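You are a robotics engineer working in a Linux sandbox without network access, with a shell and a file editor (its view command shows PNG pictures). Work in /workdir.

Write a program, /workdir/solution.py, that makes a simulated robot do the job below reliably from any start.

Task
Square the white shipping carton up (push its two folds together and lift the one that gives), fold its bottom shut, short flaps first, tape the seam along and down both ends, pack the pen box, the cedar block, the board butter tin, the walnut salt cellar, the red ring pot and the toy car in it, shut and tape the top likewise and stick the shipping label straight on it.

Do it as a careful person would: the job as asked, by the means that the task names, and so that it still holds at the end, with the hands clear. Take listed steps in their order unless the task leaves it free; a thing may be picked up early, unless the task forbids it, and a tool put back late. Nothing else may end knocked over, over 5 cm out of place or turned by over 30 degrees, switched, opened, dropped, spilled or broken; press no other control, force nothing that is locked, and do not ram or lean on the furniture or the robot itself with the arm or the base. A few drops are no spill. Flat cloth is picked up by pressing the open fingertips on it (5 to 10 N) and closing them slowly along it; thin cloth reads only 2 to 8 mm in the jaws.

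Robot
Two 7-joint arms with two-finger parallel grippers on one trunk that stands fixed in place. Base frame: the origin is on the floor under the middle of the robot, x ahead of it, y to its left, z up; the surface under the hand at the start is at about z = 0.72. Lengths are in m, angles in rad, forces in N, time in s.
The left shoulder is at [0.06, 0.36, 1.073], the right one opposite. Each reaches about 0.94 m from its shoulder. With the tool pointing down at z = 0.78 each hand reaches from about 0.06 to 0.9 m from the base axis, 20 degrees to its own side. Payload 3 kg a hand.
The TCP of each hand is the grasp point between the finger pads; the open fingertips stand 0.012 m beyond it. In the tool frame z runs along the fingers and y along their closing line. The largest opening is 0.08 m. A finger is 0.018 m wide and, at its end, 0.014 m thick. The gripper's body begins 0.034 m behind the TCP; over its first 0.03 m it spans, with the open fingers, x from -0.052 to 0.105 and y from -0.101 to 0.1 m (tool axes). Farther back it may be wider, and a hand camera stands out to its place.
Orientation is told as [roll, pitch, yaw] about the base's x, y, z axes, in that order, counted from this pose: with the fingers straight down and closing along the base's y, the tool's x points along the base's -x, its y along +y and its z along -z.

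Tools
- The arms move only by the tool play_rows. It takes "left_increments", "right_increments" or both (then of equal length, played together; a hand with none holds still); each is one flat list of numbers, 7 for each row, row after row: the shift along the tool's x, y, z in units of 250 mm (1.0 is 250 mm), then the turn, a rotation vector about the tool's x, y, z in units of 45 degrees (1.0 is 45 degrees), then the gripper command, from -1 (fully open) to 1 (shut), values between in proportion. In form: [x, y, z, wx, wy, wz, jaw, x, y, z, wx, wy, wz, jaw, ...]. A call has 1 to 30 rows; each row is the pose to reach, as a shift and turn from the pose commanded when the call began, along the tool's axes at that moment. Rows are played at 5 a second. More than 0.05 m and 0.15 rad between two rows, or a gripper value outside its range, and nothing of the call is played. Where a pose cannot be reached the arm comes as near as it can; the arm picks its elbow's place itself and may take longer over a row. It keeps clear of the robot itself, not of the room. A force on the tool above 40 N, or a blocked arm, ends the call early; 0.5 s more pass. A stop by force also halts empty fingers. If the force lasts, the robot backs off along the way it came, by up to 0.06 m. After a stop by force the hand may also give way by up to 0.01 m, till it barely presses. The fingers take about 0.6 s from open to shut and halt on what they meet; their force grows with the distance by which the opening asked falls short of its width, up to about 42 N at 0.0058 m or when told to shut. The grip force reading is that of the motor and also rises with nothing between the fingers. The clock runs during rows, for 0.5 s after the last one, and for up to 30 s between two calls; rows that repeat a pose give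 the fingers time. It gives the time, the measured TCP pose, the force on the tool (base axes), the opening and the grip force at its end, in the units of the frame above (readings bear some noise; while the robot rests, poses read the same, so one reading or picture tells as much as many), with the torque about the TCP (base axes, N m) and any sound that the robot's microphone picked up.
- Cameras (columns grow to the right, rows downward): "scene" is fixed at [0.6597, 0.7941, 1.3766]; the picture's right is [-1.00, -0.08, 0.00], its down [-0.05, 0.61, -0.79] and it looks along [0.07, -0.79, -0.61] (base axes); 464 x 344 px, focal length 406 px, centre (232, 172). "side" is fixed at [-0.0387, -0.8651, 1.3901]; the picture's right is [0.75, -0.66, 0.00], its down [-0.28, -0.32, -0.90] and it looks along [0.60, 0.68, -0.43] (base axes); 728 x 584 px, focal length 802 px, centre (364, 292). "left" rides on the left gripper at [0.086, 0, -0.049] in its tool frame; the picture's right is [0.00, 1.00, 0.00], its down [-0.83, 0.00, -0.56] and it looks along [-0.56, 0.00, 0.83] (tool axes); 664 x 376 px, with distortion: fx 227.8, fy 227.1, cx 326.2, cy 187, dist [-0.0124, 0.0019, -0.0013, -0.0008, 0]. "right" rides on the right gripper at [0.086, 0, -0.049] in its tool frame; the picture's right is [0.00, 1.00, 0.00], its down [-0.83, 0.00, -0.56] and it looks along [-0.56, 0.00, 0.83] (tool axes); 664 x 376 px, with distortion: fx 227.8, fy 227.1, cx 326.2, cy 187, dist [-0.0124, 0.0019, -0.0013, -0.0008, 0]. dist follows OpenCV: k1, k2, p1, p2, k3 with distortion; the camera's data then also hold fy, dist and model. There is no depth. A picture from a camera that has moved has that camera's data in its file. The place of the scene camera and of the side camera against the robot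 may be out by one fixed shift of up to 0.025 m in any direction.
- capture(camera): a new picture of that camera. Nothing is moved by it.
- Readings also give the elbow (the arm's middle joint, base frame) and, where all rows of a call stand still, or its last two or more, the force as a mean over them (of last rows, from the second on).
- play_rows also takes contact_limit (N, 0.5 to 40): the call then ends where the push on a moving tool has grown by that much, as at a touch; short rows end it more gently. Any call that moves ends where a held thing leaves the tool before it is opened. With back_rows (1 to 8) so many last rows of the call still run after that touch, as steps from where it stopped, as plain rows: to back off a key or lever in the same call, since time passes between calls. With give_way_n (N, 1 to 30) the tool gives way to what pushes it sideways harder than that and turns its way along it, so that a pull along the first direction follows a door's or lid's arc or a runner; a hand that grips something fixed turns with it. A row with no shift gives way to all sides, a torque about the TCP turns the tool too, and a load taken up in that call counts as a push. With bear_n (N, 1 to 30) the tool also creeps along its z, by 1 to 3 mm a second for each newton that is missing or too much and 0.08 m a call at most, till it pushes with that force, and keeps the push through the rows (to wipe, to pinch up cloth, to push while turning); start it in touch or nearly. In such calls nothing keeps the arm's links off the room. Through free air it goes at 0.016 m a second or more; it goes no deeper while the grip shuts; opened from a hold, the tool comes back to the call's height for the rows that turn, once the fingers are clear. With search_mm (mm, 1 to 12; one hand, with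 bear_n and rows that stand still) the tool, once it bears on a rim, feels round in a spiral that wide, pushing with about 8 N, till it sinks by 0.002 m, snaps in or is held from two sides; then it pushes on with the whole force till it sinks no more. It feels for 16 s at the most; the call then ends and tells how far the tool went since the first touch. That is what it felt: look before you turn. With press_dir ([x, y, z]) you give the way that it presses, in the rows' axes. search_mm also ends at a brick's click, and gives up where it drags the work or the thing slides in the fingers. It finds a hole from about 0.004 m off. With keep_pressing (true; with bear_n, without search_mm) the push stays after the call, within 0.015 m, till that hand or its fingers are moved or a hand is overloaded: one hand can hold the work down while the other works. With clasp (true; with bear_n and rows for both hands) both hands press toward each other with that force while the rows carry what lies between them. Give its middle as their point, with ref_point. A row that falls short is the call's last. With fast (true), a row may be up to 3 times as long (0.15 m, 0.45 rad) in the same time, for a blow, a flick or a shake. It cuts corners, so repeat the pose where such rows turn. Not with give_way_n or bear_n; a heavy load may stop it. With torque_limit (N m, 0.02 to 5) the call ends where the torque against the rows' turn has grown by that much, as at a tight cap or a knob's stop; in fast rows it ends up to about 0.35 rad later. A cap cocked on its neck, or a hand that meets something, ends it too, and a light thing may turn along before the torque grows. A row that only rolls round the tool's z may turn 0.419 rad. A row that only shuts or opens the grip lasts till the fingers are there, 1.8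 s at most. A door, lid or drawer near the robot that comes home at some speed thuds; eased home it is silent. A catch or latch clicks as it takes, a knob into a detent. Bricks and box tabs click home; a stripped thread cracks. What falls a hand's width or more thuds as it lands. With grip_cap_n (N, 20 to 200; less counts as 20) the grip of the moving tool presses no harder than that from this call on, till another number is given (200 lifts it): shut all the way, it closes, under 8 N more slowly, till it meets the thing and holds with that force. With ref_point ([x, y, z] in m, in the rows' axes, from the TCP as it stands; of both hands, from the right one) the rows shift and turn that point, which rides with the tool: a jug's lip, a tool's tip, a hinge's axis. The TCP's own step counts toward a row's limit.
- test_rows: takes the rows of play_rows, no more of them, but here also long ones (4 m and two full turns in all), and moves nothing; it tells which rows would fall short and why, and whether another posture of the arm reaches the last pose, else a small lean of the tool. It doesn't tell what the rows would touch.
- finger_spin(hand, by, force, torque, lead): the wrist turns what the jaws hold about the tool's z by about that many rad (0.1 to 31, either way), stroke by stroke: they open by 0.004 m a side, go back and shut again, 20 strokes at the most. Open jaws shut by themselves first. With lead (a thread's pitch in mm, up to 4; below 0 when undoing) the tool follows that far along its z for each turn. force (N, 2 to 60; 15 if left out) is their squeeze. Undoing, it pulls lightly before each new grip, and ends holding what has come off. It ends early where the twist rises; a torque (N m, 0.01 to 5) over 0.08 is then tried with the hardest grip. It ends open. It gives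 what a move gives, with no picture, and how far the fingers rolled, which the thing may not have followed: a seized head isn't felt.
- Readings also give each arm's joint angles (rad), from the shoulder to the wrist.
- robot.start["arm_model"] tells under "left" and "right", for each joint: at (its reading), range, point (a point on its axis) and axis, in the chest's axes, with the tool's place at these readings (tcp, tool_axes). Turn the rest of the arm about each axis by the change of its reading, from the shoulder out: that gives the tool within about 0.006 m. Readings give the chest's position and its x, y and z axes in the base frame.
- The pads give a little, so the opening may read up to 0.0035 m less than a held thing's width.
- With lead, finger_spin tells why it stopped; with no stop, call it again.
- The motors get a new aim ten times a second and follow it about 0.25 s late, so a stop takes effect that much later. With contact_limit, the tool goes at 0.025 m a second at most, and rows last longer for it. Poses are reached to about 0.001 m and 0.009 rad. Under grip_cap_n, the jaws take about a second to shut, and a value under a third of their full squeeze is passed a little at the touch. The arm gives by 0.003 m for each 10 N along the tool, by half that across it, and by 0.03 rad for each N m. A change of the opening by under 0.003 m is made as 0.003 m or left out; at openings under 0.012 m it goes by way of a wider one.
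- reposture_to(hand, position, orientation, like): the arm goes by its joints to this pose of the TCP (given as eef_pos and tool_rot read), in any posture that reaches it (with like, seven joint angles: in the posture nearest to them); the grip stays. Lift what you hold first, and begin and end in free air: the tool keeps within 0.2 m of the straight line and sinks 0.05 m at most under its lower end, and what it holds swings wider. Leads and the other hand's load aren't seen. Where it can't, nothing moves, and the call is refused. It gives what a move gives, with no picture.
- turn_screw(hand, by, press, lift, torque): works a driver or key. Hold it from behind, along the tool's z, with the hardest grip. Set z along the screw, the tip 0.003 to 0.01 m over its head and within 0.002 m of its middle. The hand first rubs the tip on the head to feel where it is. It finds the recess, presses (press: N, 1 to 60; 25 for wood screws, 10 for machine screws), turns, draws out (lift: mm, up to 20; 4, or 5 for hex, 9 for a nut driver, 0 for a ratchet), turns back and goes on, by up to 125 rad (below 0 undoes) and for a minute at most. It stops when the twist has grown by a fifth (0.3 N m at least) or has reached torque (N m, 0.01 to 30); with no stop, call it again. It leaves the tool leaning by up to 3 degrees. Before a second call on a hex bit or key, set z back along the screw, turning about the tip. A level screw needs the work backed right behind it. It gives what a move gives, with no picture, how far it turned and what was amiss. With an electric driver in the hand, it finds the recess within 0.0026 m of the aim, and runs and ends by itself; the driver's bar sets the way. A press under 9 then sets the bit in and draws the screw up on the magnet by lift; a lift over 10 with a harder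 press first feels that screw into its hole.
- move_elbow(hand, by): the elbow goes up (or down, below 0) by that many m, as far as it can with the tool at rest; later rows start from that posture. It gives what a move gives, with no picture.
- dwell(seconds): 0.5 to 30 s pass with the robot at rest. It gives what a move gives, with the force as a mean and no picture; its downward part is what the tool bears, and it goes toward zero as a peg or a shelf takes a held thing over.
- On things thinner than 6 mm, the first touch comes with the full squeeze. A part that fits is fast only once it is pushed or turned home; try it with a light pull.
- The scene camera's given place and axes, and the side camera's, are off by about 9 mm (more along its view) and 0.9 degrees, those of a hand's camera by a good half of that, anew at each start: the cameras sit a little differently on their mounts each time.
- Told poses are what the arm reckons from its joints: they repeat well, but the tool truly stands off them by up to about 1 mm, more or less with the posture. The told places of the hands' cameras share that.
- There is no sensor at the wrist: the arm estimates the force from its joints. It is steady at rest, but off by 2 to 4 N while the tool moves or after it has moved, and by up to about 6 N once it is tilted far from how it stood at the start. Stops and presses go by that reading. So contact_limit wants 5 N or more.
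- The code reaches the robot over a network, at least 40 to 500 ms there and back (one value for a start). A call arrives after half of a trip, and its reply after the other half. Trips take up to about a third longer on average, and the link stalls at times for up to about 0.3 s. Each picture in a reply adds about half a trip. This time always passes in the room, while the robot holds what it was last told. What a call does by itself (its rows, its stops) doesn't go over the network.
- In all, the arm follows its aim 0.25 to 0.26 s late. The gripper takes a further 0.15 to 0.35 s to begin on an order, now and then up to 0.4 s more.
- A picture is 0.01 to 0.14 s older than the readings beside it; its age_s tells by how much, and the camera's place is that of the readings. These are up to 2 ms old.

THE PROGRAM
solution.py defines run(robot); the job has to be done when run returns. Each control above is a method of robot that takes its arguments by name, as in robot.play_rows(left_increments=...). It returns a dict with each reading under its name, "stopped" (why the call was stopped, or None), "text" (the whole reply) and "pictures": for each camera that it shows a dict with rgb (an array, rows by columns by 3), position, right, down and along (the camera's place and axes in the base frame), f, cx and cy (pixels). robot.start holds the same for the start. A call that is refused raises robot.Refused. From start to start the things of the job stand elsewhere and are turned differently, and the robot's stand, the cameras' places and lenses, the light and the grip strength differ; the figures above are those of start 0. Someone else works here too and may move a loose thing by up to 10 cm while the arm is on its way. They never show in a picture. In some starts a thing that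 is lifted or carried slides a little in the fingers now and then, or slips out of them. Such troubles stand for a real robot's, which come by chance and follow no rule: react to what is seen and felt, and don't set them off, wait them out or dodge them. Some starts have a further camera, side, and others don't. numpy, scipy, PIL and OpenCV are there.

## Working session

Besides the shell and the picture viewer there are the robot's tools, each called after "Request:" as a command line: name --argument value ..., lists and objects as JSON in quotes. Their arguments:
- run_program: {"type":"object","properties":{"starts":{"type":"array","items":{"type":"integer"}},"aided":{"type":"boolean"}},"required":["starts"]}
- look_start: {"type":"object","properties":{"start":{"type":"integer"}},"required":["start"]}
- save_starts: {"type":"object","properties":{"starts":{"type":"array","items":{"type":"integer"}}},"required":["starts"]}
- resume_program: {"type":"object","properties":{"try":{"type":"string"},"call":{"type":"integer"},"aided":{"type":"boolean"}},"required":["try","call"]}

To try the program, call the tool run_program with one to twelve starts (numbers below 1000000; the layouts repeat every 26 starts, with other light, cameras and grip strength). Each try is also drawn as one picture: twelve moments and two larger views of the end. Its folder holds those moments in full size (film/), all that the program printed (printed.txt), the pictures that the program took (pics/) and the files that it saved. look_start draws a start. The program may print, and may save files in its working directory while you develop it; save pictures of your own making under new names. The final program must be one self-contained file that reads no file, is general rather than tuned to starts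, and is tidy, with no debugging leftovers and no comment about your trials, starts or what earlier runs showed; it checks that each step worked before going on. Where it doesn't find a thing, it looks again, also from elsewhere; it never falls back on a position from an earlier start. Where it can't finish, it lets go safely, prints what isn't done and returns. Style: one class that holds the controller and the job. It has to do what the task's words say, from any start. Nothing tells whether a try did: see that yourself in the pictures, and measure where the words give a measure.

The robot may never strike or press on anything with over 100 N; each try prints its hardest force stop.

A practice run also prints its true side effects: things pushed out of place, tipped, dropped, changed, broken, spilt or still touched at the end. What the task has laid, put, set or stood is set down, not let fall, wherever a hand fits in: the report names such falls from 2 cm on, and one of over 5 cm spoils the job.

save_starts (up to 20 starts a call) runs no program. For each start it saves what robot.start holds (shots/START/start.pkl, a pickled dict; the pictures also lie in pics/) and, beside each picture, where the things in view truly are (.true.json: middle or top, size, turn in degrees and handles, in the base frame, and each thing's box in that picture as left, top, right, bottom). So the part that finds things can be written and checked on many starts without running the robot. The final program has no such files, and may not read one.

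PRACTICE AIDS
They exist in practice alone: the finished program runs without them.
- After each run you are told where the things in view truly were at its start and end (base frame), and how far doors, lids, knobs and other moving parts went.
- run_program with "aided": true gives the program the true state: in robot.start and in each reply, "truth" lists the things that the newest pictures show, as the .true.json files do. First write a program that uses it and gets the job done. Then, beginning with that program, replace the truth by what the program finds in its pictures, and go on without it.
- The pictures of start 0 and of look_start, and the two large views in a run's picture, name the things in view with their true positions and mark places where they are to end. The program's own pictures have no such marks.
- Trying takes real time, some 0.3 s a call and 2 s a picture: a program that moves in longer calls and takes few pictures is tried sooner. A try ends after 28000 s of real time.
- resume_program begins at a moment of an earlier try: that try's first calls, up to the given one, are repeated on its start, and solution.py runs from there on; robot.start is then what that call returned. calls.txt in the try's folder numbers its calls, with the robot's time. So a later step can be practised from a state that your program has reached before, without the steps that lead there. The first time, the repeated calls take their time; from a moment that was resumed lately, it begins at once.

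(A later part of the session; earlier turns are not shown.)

```bash
cd /workdir && sed -n 790,1190p solution.py
```

```text
        self.travel([(raised(left, 0.1), 0.04), raised(left, 0.03)], [(raised(right, 0.1), 0.04), raised(right, 0.03)])
        self.move(left, right, contact_limit=12)
        way = [blend(flat, goal, t) for t in np.linspace(0, 1, 6)]
        self.move([self.at_left_fold(at, 0.007, 12) for at in way],
                  [self.at_right_fold(at, 0, 0.007) for at in way], pace=0.006, twist=2)
        self.tube = goal
        if (self.give("left") - self.give("right"))[1] < 0.004:
            raise Trouble("the folds are not between the hands")
        self.move(self.at_left_fold(goal, 0.014), self.at_right_fold(goal, 0, 0.014), pace=0.003, twist=3)
        arc = [(angle, np.interp(angle, [8, 25], [0.014, 0.003])) for angle in (6, 10, 15, 20, 25, 33, 42, 50)]
        self.move([self.at_left_fold(goal, push) for _, push in arc],
                  [self.at_right_fold(goal, angle, push) for angle, push in arc], pace=0.008)
        self.move(right=[self.at_right_fold(goal, angle, 0.003) for angle in (40, 30, 20)]
                  + [self.at_right_fold(goal, 8, -0.006)], pace=0.015)
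        self.move(left=self.at_left_fold(goal, -0.005), pace=0.005)
        self.shear = 10

    def break_creases(self):
        """Pin the lowest flap down and fold the tube well past square, so that it stays open."""
        tube, start, level = self.tube, self.shear, aim([cos(12), 0, -sin(12)], Z)

        def pin(x, z):
            return tube @ frame([x, -0.065, z], level)

        def arc(first, last, count):
            return [self.at_right_fold(tube, angle, 0.002) for angle in np.linspace(first, last, count)]

        self.travel(right=PARKED["right"])
        self.reposture("left", frame([0.50, 0.1, 0.95], level), "hold flap")
        near = self.at_right_fold(tube, start, -0.008)
        self.travel([(pin(-0.21, 0.21), 0), pin(-0.19, 0.1), pin(-0.17, 0.018)],
                    [(raised(near, 0.22), 0.04), raised(near, 0.15), raised(near, 0.03)])
        self.move([pin(-0.133, 0.018), pin(-0.133, 0.0095)], near, pace=0.008)
        self.move(right=arc(start, 125, 29), pace=0.02)
        self.attempt(right=arc(126, 135, 10), contact_limit=10)
        self.move(right=arc(128, 75, 11) + [self.at_right_fold(tube, 55, -0.005)], pace=0.03)
        self.shear = 74
        self.move([pin(-0.133, 0.025), pin(-0.2, 0.04)], raised(self.aimed["right"], 0.05), pace=0.02)
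        self.travel([pin(-0.22, 0.21), frame([0.46, 0.14, 1.0], level)], [self.lifted("right"), PARKED["right"]])
        self.reset("left")

    @staticmethod
    def clasp(middle, half, roll, droop):
        """Both hands on either side of a frame's origin, fingertips that far out along its y."""
        reach = half + FINGERTIP * cos(droop) + 0.007 * abs(sin(droop))
        return {hand: middle @ frame(side * reach * Y, turn(Y, roll) @ aim(-side * Y, Z) @ turn(Y, -droop))
                for hand, side in SIDE.items()}

    def close_clasp(self, poses):
        self.move(**poses, pace=0.005)
        if sum(self.give(hand) @ poses[hand][:3, 2] for hand in HANDS) > -0.004:
            raise Trouble("the carton is not between the hands")

    def move_clasped(self, stations, **options):
        self.move(**{hand: [station[hand] for station in stations] for hand in HANDS}, **options)

    def stand_up(self):
        """Clasp the end walls and stand the tube on its top flaps."""
        held = self.tube @ frame([0, -0.13 * cos(self.shear) / sin(self.shear), 0.13])
        self.park(*HANDS)
        for hand in HANDS:
            self.reposture(hand, self.clasp(shifted(held, [-0.04, 0, 0.12]), 0.19, -35, 13)[hand], "clasp")
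        self.travel(**{hand: (T, 0.05) for hand, T in self.clasp(held, 0.15, -35, 13).items()})
        self.close_clasp(self.clasp(held, 0.118, -35, 13))
        x, y = WORKPLACE[:2]
        stations = [self.clasp(raised(held, 0.06), 0.118, -35, 13)]
        stations += [self.clasp(frame([x + 0.043 * sin(a), y, 0.9 + 0.043 * cos(a)]), 0.118, a - 35, 13)
                     for a in range(0, 91, 10)]
        self.move_clasped(stations, pace=0.02, twist=6)
        self.box = on_table(x, y, -90)
        down = frame([x + 0.043, y, TABLE + 0.136])
        self.move(**self.clasp(down, 0.118, 55, 13), pace=0.008)
        self.move(**self.clasp(down, 0.15, 55, 13), pace=0.01)
        self.travel(**self.clasp(raised(down, 0.2), 0.2, 0, 30))
        self.reset(*HANDS)

    # ------------------------------------------------------------------ moving the box

    def stands_at(self, place):
        distance, angle = apart(self.box, on_table(*place))
        return distance < 0.015 and angle < 4

    def place_box(self, place):
        self.park(*HANDS)
        (self.drag_box if abs(self.flaps[0, -1]) < 15 else self.slide_box)(on_table(*place))

    def drag_box(self, goal):
        """Pinch the open box's right flap and lead the box over the table."""
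        pinch = frame([0, 0.068 * sin(self.flaps[0, -1]) - HALF_WIDTH, self.deck + 0.068], aim(-Z, -X))
        self.travel(right=[self.lifted("right"), (raised(self.box @ pinch, 0.075), 0.04)])
        self.move(right=self.box @ pinch, contact_limit=10)
        self.grip("right", 0, grip_cap_n=20)
        self.move(right=[blend(self.box, goal, t) @ pinch for t in np.linspace(0, 1, 9)], pace=0.015, twist=4.5)
        self.box = goal
        self.grip("right", 0.04)

    def slide_box(self, goal):
        """Clasp the side walls and slide the box over the table."""
        def held(box, half, lift=0.0):
            return self.clasp(raised(box, min(self.deck - 0.022, 0.14) + lift), half, 0, 13)

        for hand in HANDS:
            self.reposture(hand, held(self.box, 0.16, 0.2)[hand], "clasp")
        self.travel(**{hand: (T, 0.07) for hand, T in held(self.box, 0.115).items()})
        self.close_clasp(held(self.box, 0.084))
        self.move_clasped([held(blend(self.box, goal, t), 0.084) for t in np.linspace(0, 1, 5)], pace=0.01, twist=3)
        self.box = goal
        self.move(**held(goal, 0.115), pace=0.01)
        self.travel(**held(goal, 0.16, 0.2))
        self.reset(*HANDS)

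    def turn_over(self):
        """Clasp the side walls and turn the box onto its taped bottom."""
        def held(box, height, roll, half=0.084):
            return self.clasp(raised(box, height), half, roll, 13 * cos(roll))

        if not self.stands_at(WORKPLACE):
            return self.place_box(WORKPLACE)
        goal = on_table(*WORKPLACE)
        self.park(*HANDS)
        for hand in HANDS:
            self.reposture(hand, held(self.box, 0.28, -180, 0.15)[hand], "turn over")
        self.travel(**{hand: (T, 0.07) for hand, T in held(self.box, 0.115, -180, 0.11).items()})
        self.close_clasp(held(self.box, 0.115, -180))
        self.move_clasped([held(self.box, 0.19, roll) for roll in range(-180, 1, 10)], pace=0.02, twist=6)
        self.box, self.deck, self.flaps, self.strips = goal, UPRIGHT, dict.fromkeys(FLAPS, 0), 0
        self.move_clasped([held(goal, 0.19, 0), held(goal, 0.088, 0)], pace=0.015)
        self.move(**held(goal, 0.079, 0), pace=0.003)
        self.move(**held(goal, 0.079, 0, 0.12), pace=0.01)
        self.travel(**held(goal, 0.28, 0, 0.16))
        self.reset(*HANDS)

    # ------------------------------------------------------------------ flaps

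    def on_deck(self, p, R=np.eye(3)):
        """A pose given in the box's axes, from the middle of its upper opening."""
        return self.box @ frame(np.asarray(p) + self.deck * Z, R)

    def midway(self):
        """Where the middle between the long flaps' edges lies across the box."""
        return np.clip(FLAP * (sin(self.flaps[0, -1]) - sin(self.flaps[0, 1])) / 2, -0.003, 0.003)

    def at_short_flap(self, end, angle, press=0.004):
        """The shut fingertips ride on a short flap without sliding: on its edge, and past level on their corner."""
        inward = -end * X
        along, outward = inward * sin(angle) + Z * cos(angle), Z * sin(angle) - inward * cos(angle)
        if angle <= 90:
            tip = FLAP * along - 0.007 * inward - np.interp(angle, [40, 70], [press, 0]) * along
        else:
            tip = (FLAP - 0.019) * along + 0.014 * inward
        hinge = [end * HALF_LENGTH, 0.026 + self.midway(), SHORT_HINGE - LONG_HINGE]
        return self.on_deck(hinge + tip + 0.002 * outward * sin(angle) + FINGERTIP * Z, aim(-Z, -Y))

    def fold_short_flap(self, end):
        """Fold a short flap well into the box, so that it springs back only part of the way."""
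        start = self.flaps[end, 0]
        first = self.at_short_flap(end, start)
        over = TABLE + self.deck + FLAP + 0.045
        self.park("left")
        self.travel(right=[(raised(first, over - first[2, 3]), 0), raised(first, 0.012)])
        self.grip("right", 0)
        self.move(right=first, pace=0.005)
        self.move(right=[self.at_short_flap(end, angle) for angle in np.linspace(start, 125, 26)], contact_limit=16)
        self.flaps[end, 0] = 65
        self.move(right=[self.at_short_flap(end, angle, 0) for angle in np.linspace(125, 65, 7)], pace=0.03)

    def at_long_flap(self, side, angle, press=0.004):
        """The fingertips on the edge of a long flap, leaning in from its side."""
        inward = -side * Y
        along, outward = inward * sin(angle) + Z * cos(angle), Z * sin(angle) - inward * cos(angle)
        R = turn(X, -side * 30) @ aim(-Z, side * Y)
        tip = side * HALF_WIDTH * Y + (FLAP - np.interp(angle, [45, 80], [press, 0])) * along + 0.002 * outward
        if angle >= 60:
            tip -= 0.008 * (along + R[:, 0])
        return self.on_deck(tip - FINGERTIP * R[:, 2], R)

    def long_arc(self, side, start, end, press=0.004):
        angles = np.linspace(start, end, int(abs(end - start) / 5) + 2)
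        return [self.at_long_flap(side, angle, press) for angle in angles]

    def fold_right_flap(self):
        """The left hand keeps the short flaps down until the right long flap covers them."""
        holder = self.on_deck([0, 0.044, 0.009], aim(-Z, Y))
        first, across = self.at_long_flap(-1, self.flaps[0, -1]), self.box[:3, 1]
        self.travel([(raised(holder, 0.12), 0.08), raised(holder, 0.05)],
                    [(raised(first, 0.06), 0.06), raised(first, 0.015)])
        self.move(left=holder, contact_limit=14)
        self.move(right=first, pace=0.005)
        self.move(right=self.long_arc(-1, self.flaps[0, -1], 40), pace=0.02)
        self.move(left=[shifted(holder, 0.11 * Z + 0.01 * across), shifted(holder, 0.13 * Z + 0.1 * across)], pace=0.02)
        self.move(right=self.long_arc(-1, 40, 92), pace=0.02)
        self.flaps.update({(0, -1): 42, (1, 0): 87, (-1, 0): 87})
        self.move(right=self.long_arc(-1, 90, 40, 0)[::2]
                  + [raised(self.at_long_flap(-1, 40), 0.03), shifted(first, 0.05 * Z - 0.1 * across)], pace=0.02)

    def fold_left_flap(self):
        first = self.at_long_flap(1, self.flaps[0, 1])
        self.travel(left=[(raised(first, 0.06), 0.06), raised(first, 0.01)], right=PARKED["right"])
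        self.move(left=first, pace=0.005)
        self.move(left=self.long_arc(1, self.flaps[0, 1], 92), pace=0.02)
        self.flaps[0, 1] = 42
        self.move(left=self.long_arc(1, 90, 40, 0)[::2] + [raised(self.at_long_flap(1, 40), 0.05)], pace=0.02)

    # ------------------------------------------------------------------ taping
    # A station of the gun is its roller's place along the seam, its height over the deck and the gun's slope.

    def straddle(self):
        """The left fingers press both long flaps shut near the close end, one on each."""
        pose = self.on_deck([-0.08, 0, 0.012], turn(Y, -15) @ aim(-Z, -X))
        self.travel(left=[(raised(pose, 0.113), 0.08), raised(pose, 0.075)])
        self.move(left=[raised(pose, 0.048), (raised(pose, 0.033), 0.06), (raised(pose, 0.018), 0.046),
                        (raised(pose, 0.007), 0.04), raised(pose, -0.002)], pace=0.005)
        if not 0.002 < self.give("left")[2] < 0.011:
            raise Trouble("the long flaps do not lie shut")

    def step_aside(self):
        """Take the left hand off the flaps and out to the box's side."""
        up = raised(self.aimed["left"], 0.03)
        self.move(left=up, pace=0.01)
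        self.move(left=(shifted(up, 0.1 * self.box[:3, 1] + 0.03 * Z), 0.06))

    @staticmethod
    def at_gun(gun, forward=0.008):
        """The grasp close behind the gun's roll, where a weak grip still presses the roller on."""
        return gun @ frame([forward, 0, 0.029], DOWN @ turn(Y, -17))

    def find_gun(self):
        lookouts = [frame([0.70, -0.45, 1.0], DOWN), frame([0.62, -0.36, 1.08], DOWN),
                    self.viewpoint([0.76, -0.46, TABLE], -110, 35, 0.36)]
        gun, = self.sight("right", ["tape gun"], [(lookout, on_table(0.75, -0.45, 0)) for lookout in lookouts]).values()
        return self.home_in("right", "tape gun", gun, lambda T: T @ frame([-0.01, 0, 0.21], DOWN))

    def grip_handle(self, hand):
        if abs(self.grip(hand, 0, grip_cap_n=200) - 0.022) > 0.003:
            raise Trouble("the jaws missed the tape gun's handle")

    def take_gun(self, gun):
        if self.tips["tape gun"]:  # its plate is uppermost and leaves the fingers less room
            gun = gun @ frame([-0.028, 0, -0.003])
        else:
            seen = self.home_in("right", "tape gun", gun, lambda T: raised(self.at_gun(T, 0), 0.07))
            if apart(gun, seen)[0] > 0.012 or self.tips["tape gun"]:
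                raise Trouble("the tape gun has moved")
        self.move(right=[(raised(self.at_gun(gun, 0), 0.05), 0.06), self.at_gun(gun, 0)], contact_limit=10)
        self.grip("right", 0.027)
        self.move(right=self.at_gun(gun), pace=0.002)
        self.grip_handle("right")
        self.gun_rest = self.aimed["right"] if self.gun_rest is None else self.gun_rest
        self.unload = partial(self.lay_gun_down, 0.05)
        self.move(right=raised(self.aimed["right"], 0.02), pace=0.004)

    def lay_gun_down(self, clearance=0.22):
        if self.put_down("right", self.gun_rest, clearance) and not self.tips["tape gun"]:
            self.gun_rest = None

    def turn_gun_over(self):
        """The right hand lets the gun hang nose down; the left takes its handle's end, turns it and hands it back."""
        hanging = frame([0.45, -0.17, 0.98], turn(Z, 15) @ aim(-Y, -Z))
        tail = [hanging @ frame([-0.112, 0, 0.024], turn(X, angle) @ aim(X, -Z)) for angle in (0, 90, 180)]
        first, second = self.at_gun(hanging, -0.011), self.at_gun(hanging @ frame(-0.007 * Z, turn(Y, 4)), -0.003)
        away = shifted(first, 0.12 * hanging[:3, 2])
        self.move(right=[self.lifted("right", 0.97), raised(self.gun_rest, 0.22), away, first], pace=0.02, twist=5)
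        self.travel(left=[self.lifted("left", 1.14), (raised(tail[0], 0.05), 0.05)])
        self.move(left=tail[0], contact_limit=10)
        self.grip_handle("left")
        self.unload = partial(self.put_down, "left", frame([*SPARE_PLACES[0], TABLE + 0.29], DOWN), 0.06)
        self.grip("right", 0.05)
        self.move(right=away, pace=0.02)
        self.move(left=tail[1:], twist=5)
        self.tips["tape gun"] = 0
        self.move(right=blend(second, away, 0.3))
        self.attempt(right=second, contact_limit=8)
        self.grip_handle("right")
        self.unload = self.lay_gun_down
        self.grip("left", 0.05)
        self.move(left=[raised(tail[2], 0.05), shifted(tail[2], 0.05 * Z + 0.25 * Y)], pace=0.02)
        self.reset("left")
        self.move(right=away, pace=0.02)

    def restore_gun(self):
        """Bring the gun back to its place after it has left the jaws elsewhere."""
        self.park("left")
        gun = self.find_gun()
        distance, angle = apart(self.at_gun(gun), self.gun_rest)
        if distance < 0.02 and angle < 8 and not self.tips["tape gun"]:
            self.gun_rest = None
        else:
            self.take_gun(gun)
            if self.tips["tape gun"]:
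                self.turn_gun_over()
            self.lay_gun_down(0.1)
        self.reset(*HANDS)

    def gun_aloft(self):
        R = turn(Z, 30) @ turn(Y, -20) @ turn(X, 45) @ DOWN @ turn(Y, -17)
        return frame([0.70, -0.38, TABLE + self.deck + 0.21], R)

    def at_roller(self, along, height, slope):
        return self.on_deck([along, 0, height], aim(Y, -X * cos(slope) + Z * sin(slope))) @ np.linalg.inv(self.roller)

    def roll(self, *stations, pace=0.004, twist=4.0):
        self.move(right=[self.at_roller(*station) for station in stations], pace=pace, twist=twist)

    def press_roller(self, stations, normal, enough):
        """Step the roller into a face till the arm gives by enough. Returns the last station and the give."""
        for station in stations:
            self.roll(station)
            give = self.give("right", self.roller[:3, 3]) @ self.box[:3, :3] @ normal
            if give > enough:
                break
        if give < 0.4 * enough:
            raise Trouble("the roller does not meet the box")
        return station, give

    def tape_far_end(self):
        self.move(right=[self.gun_aloft(), self.at_roller(0.15, 0.04, 84), self.at_roller(0.147, -0.046, 95)], twist=6)
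        along = self.press_roller([(u, -0.046, 95) for u in np.arange(0.131, 0.118, -0.003)], X, 0.0075)[0][0]
        self.roll((along - 0.002, -0.035, 95), (along - 0.004, -0.006, 95))
        self.roll((0.128, 0, 94), (0.133, 0.011, 90), (0.125, 0.023, 85), (0.111, 0.023, 80), twist=3)

    def tape_seam(self):
        """Press the roller on the flaps, which tells how far it stands out of the hand, and run it along the seam."""
        (_, height, _), give = self.press_roller([(0.11, h, 80) for h in np.arange(0.0165, -0.002, -0.003)], Z, 0.0035)
        self.roller = self.roller @ frame((0.0138 - height - give) * X)
        self.roll((0.11, 0.0098, 80), (0.05, 0.0098, 80), pace=0.005)
        if "rip" not in self.sounds:
            raise Trouble("the tape is not heard to run off its roll")
        aside = self.on_deck([0, 0.068, 0.0095], turn(X, -40) @ aim(-Z, Y))
        self.step_aside()
        self.move(left=[shifted(aside, 0.06 * self.box[:3, 1] + 0.04 * Z), raised(aside, 0.02)])
        self.move(left=aside, pace=0.005)
        self.roll((-0.112, 0.0098, 70), pace=0.008)

    def tape_close_end(self):
        """Go wide round the edge, down the wall, and tip the gun till its blade cuts the tape."""
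        self.roll((-0.118, 0.017, 60), (-0.133, 0.014, 40), (-0.145, 0.002, 20), (-0.145, -0.009, 14))
        steady = self.on_deck([0.035, 0.058, 0.0085], turn(X, -10) @ aim(-Z, Y))
        self.move(left=[raised(self.aimed["left"], 0.015), raised(steady, 0.015)], pace=0.015)
        self.move(left=steady, pace=0.005)
        along = self.press_roller([(u, -0.009, 14) for u in np.arange(-0.136, -0.123, 0.002)], -X, 0.003)[0][0]
        self.roll((along + 0.001, -0.046, 14))
        self.strips, self.sounds = self.strips + 1, ""
        for slope in (40, 44, 48, 51):
            self.roll((along + 0.00015 * (slope - 10), -0.046, slope), twist=3)
            if "snap" in self.sounds:
                break

    def return_gun(self):
        """Take the gun off the box, the left hand out of its way, and lay it down where it was."""
        roller = np.linalg.inv(self.on_deck([0, 0, 0])) @ self.aimed["right"] @ self.roller
        along, across, height = roller[:3, 3]
        slope = math.degrees(math.atan2(roller[2, 0], -roller[0, 0]))
        way = []
        if abs(across) < 0.03:
            along = np.clip(1.4 * along, -0.17, 0.15) if height < 0.005 else along
            self.attempt(right=self.at_roller(along, height + 0.02 * (height >= 0.005), slope), pace=0.006)
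            way = [self.at_roller(along, 0.05, np.clip(slope, 60, 84)), self.at_roller(max(along, -0.05), 0.08, 72)]
        if way and along < 0.08 and self.aimed["left"][2, 3] < TABLE + self.deck + 0.05:
            self.step_aside()
        self.park("left")
        self.move(right=way + [self.gun_aloft(), raised(self.gun_rest, 0.22)], twist=7)
        self.lay_gun_down()

    def tape(self):
        """Up the far end, along the seam and down the close end in one strip."""
        if not self.stands_at(WORKPLACE):
            return self.place_box(WORKPLACE)
        if self.gun_rest is not None:
            self.restore_gun()
        self.travel(right=PARKED["right"])
        self.straddle()
        self.take_gun(self.find_gun())
        self.move(right=raised(self.aimed["right"], 0.23), pace=0.025)
        self.roller, self.unload = frame(R=turn(Y, 17)) @ frame([-0.171, -0.0335, 0]), self.return_gun
        self.sounds = ""
        self.tape_far_end()
        self.tape_seam()
        self.tape_close_end()
        self.return_gun()
        self.reset(*HANDS)

    def is_taped(self):
        """Whether the pictures show tape all along the seam and down both ends."""
        if not self.strips:
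            return False
        far_end = self.on_deck([HALF_LENGTH, 0, -0.04])[:3, 3]
        with suppress(Trouble):  # as near to that viewpoint as the arm gets is near enough
            self.travel(PARKED["left"], self.viewpoint(far_end, heading(self.box) - 57, 46, 0.2))
        far = self.look("right")
        self.travel(right=PARKED["right"])
        patch = np.array(list(itertools.product((-0.002, 0.002), (-0.012, -0.006, 0.006, 0.012))))
        depths = (0.009, 0.027, 0.044)[:3 if self.strips == 1 else 2]
        seam = [[[u + a, b, 0.002] for a, b in patch] for u in np.arange(-0.11, 0.12, 0.02)]
        ends = [[[[end * 0.124, b, a - depth] for a, b in patch] for depth in depths] for end in (1, -1)]
        deck = self.on_deck([0, 0, 0])
        return all(np.max([self.coverage(view, "tape", apply(deck, points)) for view in views], 0).min() > 0.5
                   for views, points in ((self.views, seam), (far, ends[0]), (self.views, ends[1])))

    # ------------------------------------------------------------------ packing

    def lookouts(self):
```

```bash
cd /workdir && sed -n 1190,1540p solution.py
```

```text
    def lookouts(self):
        """Where the left hand looks for goods from: over the order board, then beside the box and over it."""
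        x, y = self.box[:2, 3]
        lookouts = [(frame([0.72, 0.22, 0.98], DOWN), (0.77, 0.22)),
                    (frame([0.62, 0.3, 1.05], DOWN), (0.74, 0.28)),
                    (frame([0.68, 0.14, 1.02], turn(Z, -50) @ DOWN), (0.72, 0.12)),
                    (frame([x + 0.03, y, 1.02], turn(Z, heading(self.box)) @ DOWN), (x, y)),
                    (frame([x - 0.03, y - 0.05, 1.0], turn(Z, heading(self.box) - 80) @ DOWN), (x, y))]
        return [(lookout, on_table(*middle, -90)) for lookout, middle in lookouts]

    def find_board(self):
        board, = self.sight("left", ["order board"], self.lookouts()[1::-1]).values()
        self.board = on_table(*board[:2, 3], wrap(heading(board) + 90, 180) - 90)

    def find_goods(self, name):
        """The poses of this good and of the other unpacked ones."""
        if self.board is None or self.board_rest is not None or self.tries:
            self.find_board()
        others = [other for other in GOODS if other not in self.packed | {name}]
        return self.sight("left", [name] + others, self.lookouts())

    def measures(self, name):
        """Those of a good as it was last seen: on its side it is as wide as it was high."""
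        good = GOODS[name]
        if self.tips[name] != 90:
            return good
        return good._replace(width=good.height, waist=good.height, height=good.width, grasp=0.55 * good.width)

    def over_good(self, name, T, offset=None):
        """The left hand's grasp across a good at T; far from the shoulder it leans outward to reach."""
        good = self.measures(name)
        R = turn(Z, 55 * good.row + wrap(heading(T) - 90 + 35 * good.row, 180)) @ DOWN
        upright = frame(T[:3, 3] + (good.offset if offset is None else offset) * R[:, 0] + good.grasp * Z, R)
        lean = np.interp(from_shoulder(upright), [0.778, 0.81, 0.84], [0, 7, 15])
        return frame(upright[:3, 3], turn(np.cross(outward(upright), Z), lean) @ R)

    def room(self, points, name, T):
        """How far the nearest of these points lies beside a good at T."""
        good, local = self.measures(name), np.abs(apply(np.linalg.inv(T), points)[:, :2])
        if good.length == good.width:
            return np.linalg.norm(local, axis=1).min() - good.width / 2
        return np.max(local - [good.length / 2, good.width / 2], 1).min()

    def fingers(self, name, T):
        """The corners of the open fingers on either side of a good at T."""
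        half = self.measures(name).width / 2 + 0.008
        corners = itertools.product((-0.009, 0.009), (half, half + 0.018, -half, -half - 0.018), [-0.01])
        return apply(self.over_good(name, T), list(corners))

    def roomiest(self, name, places):
        """The fingers' room at a good, and its pose; a round one gets the heading that leaves them most."""
        good, others = self.measures(name), [(other, T) for other, T in places.items() if other != name]
        liked = (0, -40, 40)[self.tries % 3] * good.row
        turns = sorted(range(-90, 90, 15), key=lambda angle: abs(angle - liked)) if good.length == good.width else [0]
        poses = [places[name] @ frame(R=turn(Z, angle)) for angle in turns]
        return max(((min([0.005] + [self.room(self.fingers(name, T), *other) for other in others]), T) for T in poses),
                   key=lambda choice: choice[0])

    def make_way(self, name, places):
        """Bring a good within reach and set aside what is in the way of that or of the fingers. Returns its pose."""
        for _ in GOODS:
            good = self.roomiest(name, places)[1]
            far, out = from_shoulder(self.over_good(name, good)) > REACH, outward(good)
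            drawn = good[:3, 3] + (DRAWN_TO - from_shoulder(good)) * out
            path = [drawn + along * out + across * GOODS[name].length * np.cross(Z, out)
                    for along in np.linspace(-0.07, 0.07, 9) for across in np.linspace(-0.5, 0.5, 9)]
            needed = path if far else self.fingers(name, good)
            in_the_way = [other for other in places if other != name and self.room(needed, other, places[other]) < 0]
            if in_the_way:
                self.set_aside(max(in_the_way, key=lambda other: self.roomiest(other, places)[0]), places)
            elif far:
                self.draw_nearer(name, good)
            else:
                return good
            places = self.find_goods(name)
        raise Trouble(f"the {name} cannot be got at")

    def set_aside(self, name, places):
        spare = max((on_table(*place, -90) for place in SPARE_PLACES),
                    key=lambda T: min(0.09, *(math.dist(T[:2, 3], other[:2, 3]) for other in places.values())))
        self.pick(name, self.roomiest(name, places)[1])
        if not self.put_down("left", self.over_good(name, spare), 0.075):
            raise Trouble(f"the {name} has left the jaws")

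    def draw_nearer(self, name, good):
        """Press the farther fingertip on a good that lies beyond reach and drag it toward the robot."""
        def touch(T, height, opening=0.08):
            across = np.cross(outward(T), Z)
            R = turn(across, np.interp(from_shoulder(T), [0.83, 0.875], [5, 13])) @ aim(-Z, across)
            tip = T[:3, 3] + (self.measures(name).height + height) * Z
            pose = frame(tip - FINGERTIP * R[:, 2] + opening / 2 * R[:, 1], R)
            return shifted(pose, outward(T) * min(0.003, 0.833 - from_shoulder(pose))), opening

        good = self.home_in("left", name, good, lambda T: shifted(touch(T, 0.08)[0], -0.04 * outward(T)))
        if good[2, 3] < TABLE + BOARD_TOP / 2 and self.board_rest is None:  # it may push the board ahead of it
            self.board_rest = self.board
        self.move(left=touch(good, 0.04))
        self.move(left=touch(good, 0.008), contact_limit=10)
        self.move(left=touch(good, -0.005), pace=0.003)
        nearer = shifted(good, (DRAWN_TO - from_shoulder(good)) * outward(good))
        self.move(left=touch(nearer, -0.005, 0.05), pace=0.004)
        self.move(left=raised(self.aimed["left"], 0.1))

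    def restore_board(self):
        """Press the open fingertips on the empty order board and slide it back to where it was."""
        self.find_board()
        distance, angle = apart(self.board, self.board_rest)
        if distance < 0.02 and angle < 10:
            self.board_rest = None
            return
        press = frame([0, -0.04, BOARD_TOP + FINGERTIP - 0.005], turn(Z, 180) @ DOWN)
        self.travel(left=raised(self.board @ press, 0.025))
        self.move(left=[self.board @ press, self.board_rest @ press], pace=0.004, twist=2)
        self.move(left=raised(self.aimed["left"], 0.05))

    def pick(self, name, good):
        """Take a good and lift it over its neighbours."""
        good = self.home_in("left", name, good, lambda T: raised(self.over_good(name, T, 0), 0.06))
        grasp, measures = self.over_good(name, good), self.measures(name)
        self.move(left=raised(grasp, 0.035))
        self.grip("left", measures.width + 0.016)
        if self.attempt(left=grasp, contact_limit=10):
            if apart(self.aimed["left"], grasp)[0] > 0.01:
                raise Trouble(f"the fingers do not get round the {name}")
            grasp = raised(self.aimed["left"], 0.002)
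            self.move(left=grasp)
        gap = self.grip("left", 0, grip_cap_n=20)
        if gap < 0.012 or abs(gap - measures.waist) > 0.004 * (1 + self.tries) ** 2:
            raise Trouble(f"the jaws missed the {name}")
        self.unload = partial(self.put_down, "left", grasp)
        self.move(left=raised(grasp, 0.02), pace=0.007)
        self.move(left=raised(grasp, 0.06), pace=0.02)

    def in_box(self, row, height, along=0.0, lean=0.0):
        """The left hand inside the box, with its camera turned away from that row's wall."""
        R = turn(Y, -lean) @ aim(-Z, -row * Y)
        return self.box @ frame([along, row * 0.026 + self.midway(), FLOOR + height], R)

    def lower(self, good, along, lean):
        """Lower the held good at that place till it meets something. Returns how far above the floor that is."""
        at = partial(self.in_box, good.row)
        standing = good.grasp * cos(lean) + good.width / 2 * abs(sin(lean))
        if not self.attempt(left=[at(0.075), at(standing + 0.014, along, lean)], contact_limit=12):
            self.attempt(left=at(standing - 0.001, along, lean), contact_limit=8)
        return self.aimed["left"][2, 3] - at(standing)[2, 3]

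    def set_down(self, name):
        """Carry the held good low to the box, lift it over the flap and stand it in the middle, where the hand fits."""
        good, at, gap = self.measures(name), partial(self.in_box, GOODS[name].row), self.gap("left")
        low, beside = self.lifted("left", at(0.1)[2, 3]), shifted(at(0.225), 0.19 * self.box[:3, 1])
        self.travel(left=[low, raised(beside, low[2, 3] - beside[2, 3]), beside, at(0.225), at(0.205)], pace=0.03)
        along, lean = good.down
        above = self.lower(good, along, lean)
        if above > 0.018:
            above = self.lower(good, along - 0.012 * np.sign(along), lean / 2)
        if self.grip("left", 0) < gap / 2:
            raise Trouble(f"the {name} has left the jaws")
        if above > (0.045 if self.tries else 0.018):
            raise Trouble(f"something is in the way of the {name}")
        self.grip("left", max(good.width, gap) + 0.008)
        self.unload = None
        self.packed.add(name)
        self.move(left=[(raised(self.aimed["left"], 0.003), max(good.width, gap) + 0.016),
                        at(good.height + 0.026, 0.014 * np.sign(good.goal))], pace=0.008, twist=4)

    def push_aside(self, name):
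        """Get the shut fingers behind a good and open them, so that a finger's back pushes it to its end of the box."""
        good, at = self.measures(name), partial(self.in_box, GOODS[name].row)
        end, face, low = np.sign(good.goal), abs(good.goal) - good.width / 2 - 0.018, max(0.024, good.height - 0.003)
        self.grip("left", 0)
        self.move(left=at(good.height + 0.026, *good.behind), pace=0.012, twist=6)
        self.move(left=at(good.height + 0.007, *good.behind), contact_limit=8)
        self.move(left=[at(low, -0.008 * end, -4), at(low, min(face, 0.014) * end, 1.5 * end - 3.5)],
                  pace=0.004, twist=3, contact_limit=14)
        self.move(left=[(self.aimed["left"], opening) for opening in np.linspace(0, 2 * max(face - 0.014, 0), 8)])
        self.move(left=(at(low + 0.004, 0, -2), 0.01), pace=0.01)

    def fetch(self, name, places, cramped):
        """Take a good from where it lies; if that is close beside the box, the box makes way meanwhile."""
        if cramped:
            self.park("left")
            self.drag_box(shifted(self.box, -0.11 * self.box[:3, 1]))
            self.park("right")
            places = self.find_goods(name)
        self.pick(name, self.make_way(name, places))
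        if cramped:
            self.move(left=[self.lifted("left", 0.95), shifted(self.lifted("left", 0.95), 0.2 * Y)], pace=0.03)
            self.drag_box(on_table(*WORKPLACE))
            self.park("right")

    def pack(self, name):
        if not self.stands_at(WORKPLACE):
            return self.place_box(WORKPLACE)
        at = partial(self.in_box, GOODS[name].row)
        self.travel(right=PARKED["right"])
        places = self.find_goods(name)
        along, across = np.abs(apply(np.linalg.inv(self.box), places[name][:3, 3])[:2])
        if along < HALF_LENGTH and across < HALF_WIDTH:  # it has slipped into the box
            self.packed.add(name)
            self.travel(left=[self.lifted("left"), (at(0.225), 0)])
            self.move(left=at(0.075), contact_limit=12)
        else:
            self.fetch(name, places, cramped=along < HALF_LENGTH + 0.1 and across < HALF_WIDTH + 0.115)
            self.set_down(name)
        if GOODS[name].behind:
            self.push_aside(name)
        self.move(left=[raised(self.aimed["left"], 0.03), at(0.08), at(0.25)], pace=0.025)

    # ------------------------------------------------------------------ the label

    @staticmethod
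    def at_label(edge, back, up, pitch):
        """The right hand behind a label's edge, with one finger above the other."""
        return edge @ frame([-back, 0, up], aim([cos(pitch), 0, -sin(pitch)], -Y))

    def take_label(self):
        """Pinch the label's overhanging edge and draw it off its feeder."""
        self.travel(left=PARKED["left"])
        area = on_table(0.93, -0.3, -90)
        lookouts = [(self.viewpoint(area[:3, 3] + 0.07 * Z, azimuth, 50, 0.3), area) for azimuth in (180, -140)]
        feeder, = self.sight("right", ["shipping label"], lookouts).values()
        feeder = self.home_in("right", "shipping label", feeder,
                              lambda T: self.viewpoint(T[:3, 3] + 0.075 * Z, heading(T) - 90, 50, 0.21))
        edge = feeder @ frame([0, -0.05, 0.08], turn(Z, 90))
        self.reposture("right", self.at_label(edge, 0.08, 0.14, 30), "label")
        self.travel(right=(self.at_label(edge, 0.035, 0, 30), 0.034))
        self.grip("right", 0.034)
        self.move(right=self.at_label(edge, 0, 0, 30), contact_limit=8)
        self.move(right=(self.at_label(edge, -0.001, 0.006, 30), 0.012))
        self.move(right=[(self.at_label(edge, -0.002, 0.009, 30), 0)] * 3, grip_cap_n=20)
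        self.grip("right", 0)
        self.move(right=self.at_label(edge, 0.012, 0.022, 30), pace=0.005)
        self.move(right=[self.at_label(edge, 0.054, 0.053, 30), self.at_label(edge, 0.12, 0.16, 40)], pace=0.012)

    def at_wiper(self, along, across, height, swing=-10, lean=26):
        """The shut left fingertips, leaning so that they slide on the box's top."""
        R = turn(Z, swing) @ turn(X, -lean) @ aim(-Z, Y)
        return self.on_deck([along, LABEL_LINE + across, height + 0.0045] - FINGERTIP * R[:, 2], R)

    def lay_label(self):
        """Lay the label along the left flap; the left hand pins it while the right slips out."""
        edge, pin = self.on_deck([-0.045, LABEL_LINE, 0.002]), partial(self.at_wiper, swing=-32, lean=33)
        self.travel([(pin(0.06, 0.14, 0.15), 0), pin(0.06, 0.1, 0.06)], self.at_label(edge, 0, 0.14, 40), pace=0.025)
        self.move(right=[self.at_label(edge, -0.008, 0.075, 40), self.at_label(edge, 0, 0.037, 46)], pace=0.005)
        self.move(left=[pin(0.045, 0.02, 0.025), pin(0.042, 0, 0.01)], pace=0.015)
        self.move(left=pin(0.042, 0, -0.002), pace=0.003)
        self.grip("right", 0.016)
        self.move(right=self.at_label(edge, 0.035, 0.04, 48), pace=0.003)
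        self.travel(right=self.at_label(edge, 0.1, 0.16, 45))
        self.reset("right")

    def wipe_label(self):
        """The right hand holds the box while the left wipes the label down in three lines."""
        hold = self.on_deck([0, -0.068, 0.0105], turn(X, 40) @ aim(-Z, -Y))
        self.travel(right=[(shifted(hold, 0.08 * Z - 0.08 * self.box[:3, 1]), 0.06), raised(hold, 0.02)])
        self.move(right=hold, pace=0.005)
        for along, across in ((0.042, 0), (0.052, -0.026), (0.052, 0.026)):
            self.move(left=[(raised(self.aimed["left"], 0.014), 0), self.at_wiper(along, across, 0.01)], pace=0.02)
            self.move(left=self.at_wiper(along, across, -0.002), pace=0.004)
            self.move(left=self.at_wiper(-0.052, across, -0.002), pace=0.008)
        self.wiped = True
        self.move(raised(self.aimed["left"], 0.04), raised(hold, 0.04))
        self.reset(*HANDS)

    def label(self):
        self.take_label()
        self.lay_label()
        self.wipe_label()

    def label_outline(self, p, eye):
        T, t = raised(on_table(*p), self.deck + 0.002), np.linspace(-0.9, 0.9, 14)[:, None]
        inward = np.repeat([X, -X, Y, -Y], len(t), 0)
        along = np.cross(Z, inward)
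        points = (np.tile(t, (4, 1)) * along - inward) * [0.057, 0.038, 0]
        return apply(T, points), along @ T[:3, :3].T, inward @ T[:3, :3].T, np.ones(len(points), bool)

    def is_labelled(self):
        """Whether the pictures show the label straight on the box's top, where it covers the tape's edge."""
        p = np.r_[self.on_deck([-0.007, LABEL_LINE, 0])[:2, 3], heading(self.box)]
        p = self.search(self.views, self.label_outline, p, 0.03, 10, 0.003)
        p, share = self.refine(self.views, self.label_outline, p, np.array([0.01, 0.01, 3]))
        return share > 0.6 and abs(p[2] - heading(self.box)) < 6

    # ------------------------------------------------------------------ the job

    def steps(self):
        """The job in its order. Each step has its words, its action and the test of whether it is done."""
        def folding(words, action, flap, angle):
            return words, action, lambda: self.flaps[flap] > angle

        def placing(words, place):
            return words, partial(self.place_box, place), partial(self.stands_at, place)

        def packing(name):
            return f"pack the {name}", partial(self.pack, name), lambda: name in self.packed

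        def shutting(face):
            return [folding(f"fold the {face}'s first short flap", partial(self.fold_short_flap, 1), (1, 0), 57),
                    folding(f"fold the {face}'s other short flap", partial(self.fold_short_flap, -1), (-1, 0), 57),
                    placing(f"set the box right for taping the {face}", WORKPLACE),
                    folding(f"fold the {face}'s first long flap", self.fold_right_flap, (0, -1), 30),
                    folding(f"fold the {face}'s other long flap", self.fold_left_flap, (0, 1), 30),
                    (f"tape the {face}", self.tape, self.is_taped),
                    (f"put the tape gun back after the {face}", self.restore_gun, lambda: self.gun_rest is None)]

        return [("push the carton's folds together", self.push_folds, lambda: self.shear > 7),
                ("square the carton up", self.break_creases, lambda: self.shear > 60),
                ("stand it on end", self.stand_up, lambda: self.box is not None),
                *shutting("bottom"),
                ("turn the box over", self.turn_over, lambda: self.deck == UPRIGHT),
                *map(packing, GOODS),
                ("put the order board back", self.restore_board, lambda: self.board_rest is None),
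                *shutting("top"),
                placing("set the box right for the label", LABEL_PLACE),
                ("stick the label on", self.label, self.is_labelled),
                ("wipe the label down", self.wipe_label, lambda: self.wiped)]

    def achieve(self, what, action, done):
        """Look, act and look again until a step is seen to be done. Returns whether it is."""
        troubled = False
        for self.tries in range(TRIES + 1):
            try:
                if troubled:
                    self.let_go()
                self.views, troubled = self.views or self.find_carton(), False
                if done():
                    return True
                if self.tries < TRIES:
                    self.views = None
                    action()
            except (Trouble, ValueError, cv2.error) as trouble:
                print(f"While trying to {what}: {trouble}")
                self.views, troubled = None, True
        return False

    def run(self):
        steps = self.steps()
        while steps and self.achieve(*steps[0]):
            steps.pop(0)
        try:
            self.let_go() if steps else self.park(*HANDS)
        except Trouble as trouble:
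            print(f"The hands could not be brought clear: {trouble}")
        print("Not done: " + "; ".join(step[0] for step in steps) + "." if steps else "The job is done.")


def run(robot):
    CartonPacker(robot).run()
```

Request:
run_program --starts '[1014,1015,1016,1017,1018,1019,1020,1021,1022,1023,1027,1033]' --aided false

```text
start 1014: the program ran to its end; ended at 1140 s after 574 calls; force stops 0; side effects: none; picture: runs/083_start1014/film.png
truly, at the start (base frame, m): white shipping carton middle [0.688, -0.039, 0.722], turned -82.0 degrees; pen box middle [0.887, 0.225, 0.747], turned -89.0 degrees; white shipping carton inside top [0.644, -0.046, 0.808], turned -82.0 degrees; cedar block middle [0.72, 0.181, 0.746], turned -93.0 degrees; board butter tin middle [0.805, 0.273, 0.748], turned -90.0 degrees; walnut salt cellar middle [0.805, 0.179, 0.753], turned -90.0 degrees; red ring pot middle [0.72, 0.275, 0.752], turned -90.0 degrees; toy car middle [0.645, 0.225, 0.752], turned -86.0 degrees; shipping label middle [0.928, -0.305, 0.795], turned -91.0 degrees; white shipping carton back bottom flap middle [0.619, -0.221, 0.732], turned to 0.0 degrees (shut 90.0, open 0.0); white shipping carton front bottom flap middle [0.595, -0.052, 0.722], turned to 0.0 degrees (shut 90.0, open 0.0); white shipping carton right bottom flap middle [0.628, -0.255, 0.725], turned to -0.0 degrees (shut 90.0, open 0.0); white shipping carton left bottom flap middle [0.594, -0.017, 0.729], turned to 0.0 degrees (shut 90.0, open 0.0); white shipping carton back wall middle [0.712, -0.208, 0.732], turned to 178.0 degrees (shut 90.0, open 0.0); white shipping carton right wall middle [0.717, -0.243, 0.725], turned to 2.0 degrees (shut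 90.0, open 0.0); white shipping carton left wall middle [0.683, -0.005, 0.729], turned to 2.0 degrees (shut 90.0, open 0.0)
truly, at the end (base frame, m): white shipping carton middle [0.678, -0.086, 0.772], turned -176.0 degrees; pen box middle [0.585, -0.009, 0.739], turned -76.0 degrees; white shipping carton inside top [0.672, 0.0, 0.728], turned -176.0 degrees; cedar block middle [0.766, 0.047, 0.738], turned -84.0 degrees; board butter tin middle [0.719, 0.036, 0.74], turned -82.0 degrees; walnut salt cellar middle [0.759, -0.023, 0.746], turned -82.0 degrees; red ring pot middle [0.685, -0.028, 0.741], turned -86.0 degrees; toy car middle [0.642, 0.027, 0.743], turned -86.0 degrees; shipping label middle [0.657, 0.043, 0.825], turned -85.0 degrees; white shipping carton back top flap middle [0.668, 0.044, 0.823], turned to 90.1 degrees (shut 90.0, open 0.0); white shipping carton back wall middle [0.665, 0.087, 0.772], turned to 90.2 degrees (shut 90.0, open 0.0); white shipping carton right top flap middle [0.593, -0.005, 0.819], turned to 89.9 degrees (shut 90.0, open 0.0); red tape gun middle [0.752, -0.465, 0.749], turned 4.0 degrees; white shipping carton right wall middle [0.55, -0.008, 0.772], turned to 89.8 degrees (shut 90.0, open 0.0); order board middle [0.765, 0.225, 0.727], turned -90.0 degrees; white shipping carton front top flap middle [0.675, -0.043, 0.823], turned to 90.1 degrees (shut 90.0, open 0.0)
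truly, parts that move: white shipping carton back bottom flap turns from 90 (shut) to 0 (open) degrees: 0 at the start, -0.6 to 90.3 on the way, 90 at the end; white shipping carton front bottom flap turns from 90 (shut) to 0 (open) degrees: 0 at the start, -2.4 to 90.3 on the way, 90 at the end; white shipping carton right bottom flap turns from 90 (shut) to 0 (open) degrees: -0 at the start, -0 to 123.5 on the way, 89.7 at the end; white shipping carton left bottom flap turns from 90 (shut) to 0 (open) degrees: 0 at the start, 0 to 123 on the way, 89.7 at the end; white shipping carton back wall turns from 90 (shut) to 0 (open) degrees: 178 at the start, 45.1 to 178 on the way, 90.2 at the end; white shipping carton right wall turns from 90 (shut) to 0 (open) degrees: 2 at the start, 2 to 134.9 on the way, 89.8 at the end; white shipping carton left wall turns from 90 (shut) to 0 (open) degrees: 2 at the start, 2 to 92.9 on the way, 89.8 at the end; white shipping carton left top flap turns from 90 (shut) to 0 (open) degrees: 0 at the start, -1.3 to 122.4 on the way, 89.9 at the end
The job is done.

start 1015: the program ran to its end; ended at 1172 s after 622 calls; force stops 0; side effects: none; picture: runs/083_start1015/film.png
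truly, at the start (base frame, m): white shipping carton middle [0.728, -0.021, 0.722], turned -104.0 degrees; pen box middle [0.925, 0.224, 0.747], turned -89.0 degrees; white shipping carton inside top [0.685, -0.01, 0.808], turned -104.0 degrees; cedar block middle [0.758, 0.182, 0.746], turned -93.0 degrees; board butter tin middle [0.844, 0.273, 0.748], turned -90.0 degrees; walnut salt cellar middle [0.843, 0.179, 0.753], turned -90.0 degrees; red ring pot middle [0.759, 0.276, 0.752], turned -90.0 degrees; toy car middle [0.683, 0.226, 0.752], turned -86.0 degrees; shipping label middle [0.925, -0.286, 0.795], turned -102.0 degrees; white shipping carton back wall middle [0.687, -0.186, 0.732], turned to 178.0 degrees (shut 90.0, open 0.0); white shipping carton back bottom flap middle [0.596, -0.163, 0.732], turned to 0.0 degrees (shut 90.0, open 0.0); white shipping carton right bottom flap middle [0.591, -0.198, 0.725], turned to -0.0 degrees (shut 90.0, open 0.0); white shipping carton back top flap middle [0.778, -0.209, 0.732], turned to 0.0 degrees (shut 90.0, open 0.0); white shipping carton front bottom flap middle [0.637, 0.002, 0.722], turned to 0.0 degrees (shut 90.0, open 0.0); white shipping carton left wall middle [0.737, 0.013, 0.729], turned to 2.0 degrees (shut 90.0, open 0.0); white shipping carton front top flap middle [0.819, -0.044, 0.722], turned to 0.0 degrees (shut 90.0, open 0.0)
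truly, at the end (base frame, m): white shipping carton middle [0.676, -0.086, 0.772], turned -175.0 degrees; pen box middle [0.587, -0.014, 0.739], turned -71.0 degrees; white shipping carton inside top [0.669, 0.0, 0.728], turned -175.0 degrees; cedar block middle [0.764, 0.04, 0.738], turned -85.0 degrees; board butter tin middle [0.706, 0.03, 0.74], turned -83.0 degrees; walnut salt cellar middle [0.759, -0.024, 0.746], turned -84.0 degrees; red ring pot middle [0.682, -0.03, 0.741], turned -86.0 degrees; toy car middle [0.64, 0.022, 0.743], turned -85.0 degrees; shipping label middle [0.658, 0.041, 0.825], turned -85.0 degrees; white shipping carton back top flap middle [0.665, 0.044, 0.823], turned to 90.2 degrees (shut 90.0, open 0.0); white shipping carton back wall middle [0.661, 0.087, 0.772], turned to 90.2 degrees (shut 90.0, open 0.0); white shipping carton right top flap middle [0.59, -0.007, 0.819], turned to 89.9 degrees (shut 90.0, open 0.0); white shipping carton right wall middle [0.547, -0.01, 0.772], turned to 89.8 degrees (shut 90.0, open 0.0); red tape gun middle [0.768, -0.483, 0.749], turned -9.0 degrees; white shipping carton front top flap middle [0.672, -0.043, 0.823], turned to 90.2 degrees (shut 90.0, open 0.0); white shipping carton left top flap middle [0.747, 0.007, 0.819], turned to 89.9 degrees (shut 90.0, open 0.0)
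truly, parts that move: white shipping carton back wall turns from 90 (shut) to 0 (open) degrees: 178 at the start, 45.2 to 178 on the way, 90.2 at the end; white shipping carton back bottom flap turns from 90 (shut) to 0 (open) degrees: 0 at the start, -0.2 to 90.3 on the way, 90 at the end; white shipping carton right bottom flap turns from 90 (shut) to 0 (open) degrees: -0 at the start, -0 to 123.9 on the way, 89.7 at the end; white shipping carton back top flap turns from 90 (shut) to 0 (open) degrees: 0 at the start, -0.1 to 90.3 on the way, 90.2 at the end; white shipping carton front bottom flap turns from 90 (shut) to 0 (open) degrees: 0 at the start, -0.1 to 90.3 on the way, 90 at the end; white shipping carton left wall turns from 90 (shut) to 0 (open) degrees: 2 at the start, 2 to 89.9 on the way, 89.8 at the end; white shipping carton front top flap turns from 90 (shut) to 0 (open) degrees: 0 at the start, -1.5 to 90.3 on the way, 90.2 at the end; white shipping carton left bottom flap turns from 90 (shut) to 0 (open) degrees: 0 at the start, 0 to 123 on the way, 89.7 at the end
The job is done.

start 1016: the program ran to its end; ended at 1146 s after 603 calls; force stops 0; side effects: none; picture: runs/083_start1016/film.png
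truly, at the start (base frame, m): white shipping carton middle [0.719, -0.033, 0.722], turned -90.0 degrees; pen box middle [0.887, 0.225, 0.747], turned -89.0 degrees; white shipping carton inside top [0.674, -0.033, 0.808], turned -90.0 degrees; cedar block middle [0.72, 0.181, 0.746], turned -93.0 degrees; board butter tin middle [0.805, 0.273, 0.748], turned -90.0 degrees; walnut salt cellar middle [0.805, 0.179, 0.753], turned -90.0 degrees; red ring pot middle [0.72, 0.275, 0.752], turned -90.0 degrees; toy car middle [0.645, 0.225, 0.752], turned -86.0 degrees; shipping label middle [0.941, -0.307, 0.795], turned -88.0 degrees; white shipping carton back bottom flap middle [0.625, -0.203, 0.732], turned to 0.0 degrees (shut 90.0, open 0.0); white shipping carton right bottom flap middle [0.629, -0.238, 0.725], turned to -0.0 degrees (shut 90.0, open 0.0); white shipping carton back wall middle [0.719, -0.202, 0.732], turned to 178.0 degrees (shut 90.0, open 0.0); white shipping carton front bottom flap middle [0.625, -0.033, 0.722], turned to 0.0 degrees (shut 90.0, open 0.0); white shipping carton left bottom flap middle [0.629, 0.002, 0.729], turned to 0.0 degrees (shut 90.0, open 0.0); order board middle [0.765, 0.225, 0.727], turned -90.0 degrees; white shipping carton back top flap middle [0.813, -0.202, 0.732], turned to 0.0 degrees (shut 90.0, open 0.0)
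truly, at the end (base frame, m): white shipping carton middle [0.677, -0.087, 0.772], turned -175.0 degrees; pen box middle [0.588, -0.014, 0.739], turned -71.0 degrees; white shipping carton inside top [0.67, 0.0, 0.728], turned -175.0 degrees; cedar block middle [0.766, 0.039, 0.738], turned -85.0 degrees; board butter tin middle [0.707, 0.031, 0.74], turned -83.0 degrees; walnut salt cellar middle [0.755, -0.024, 0.746], turned -86.0 degrees; red ring pot middle [0.68, -0.03, 0.741], turned -86.0 degrees; toy car middle [0.641, 0.023, 0.743], turned -86.0 degrees; shipping label middle [0.66, 0.041, 0.825], turned -85.0 degrees; white shipping carton back top flap middle [0.666, 0.043, 0.823], turned to 90.2 degrees (shut 90.0, open 0.0); white shipping carton back wall middle [0.663, 0.086, 0.772], turned to 90.2 degrees (shut 90.0, open 0.0); white shipping carton right top flap middle [0.592, -0.007, 0.819], turned to 89.9 degrees (shut 90.0, open 0.0); white shipping carton right wall middle [0.549, -0.01, 0.772], turned to 89.8 degrees (shut 90.0, open 0.0); order board middle [0.765, 0.225, 0.727], turned -90.0 degrees; white shipping carton front top flap middle [0.674, -0.044, 0.823], turned to 90.2 degrees (shut 90.0, open 0.0); white shipping carton left top flap middle [0.748, 0.006, 0.819], turned to 89.9 degrees (shut 90.0, open 0.0)
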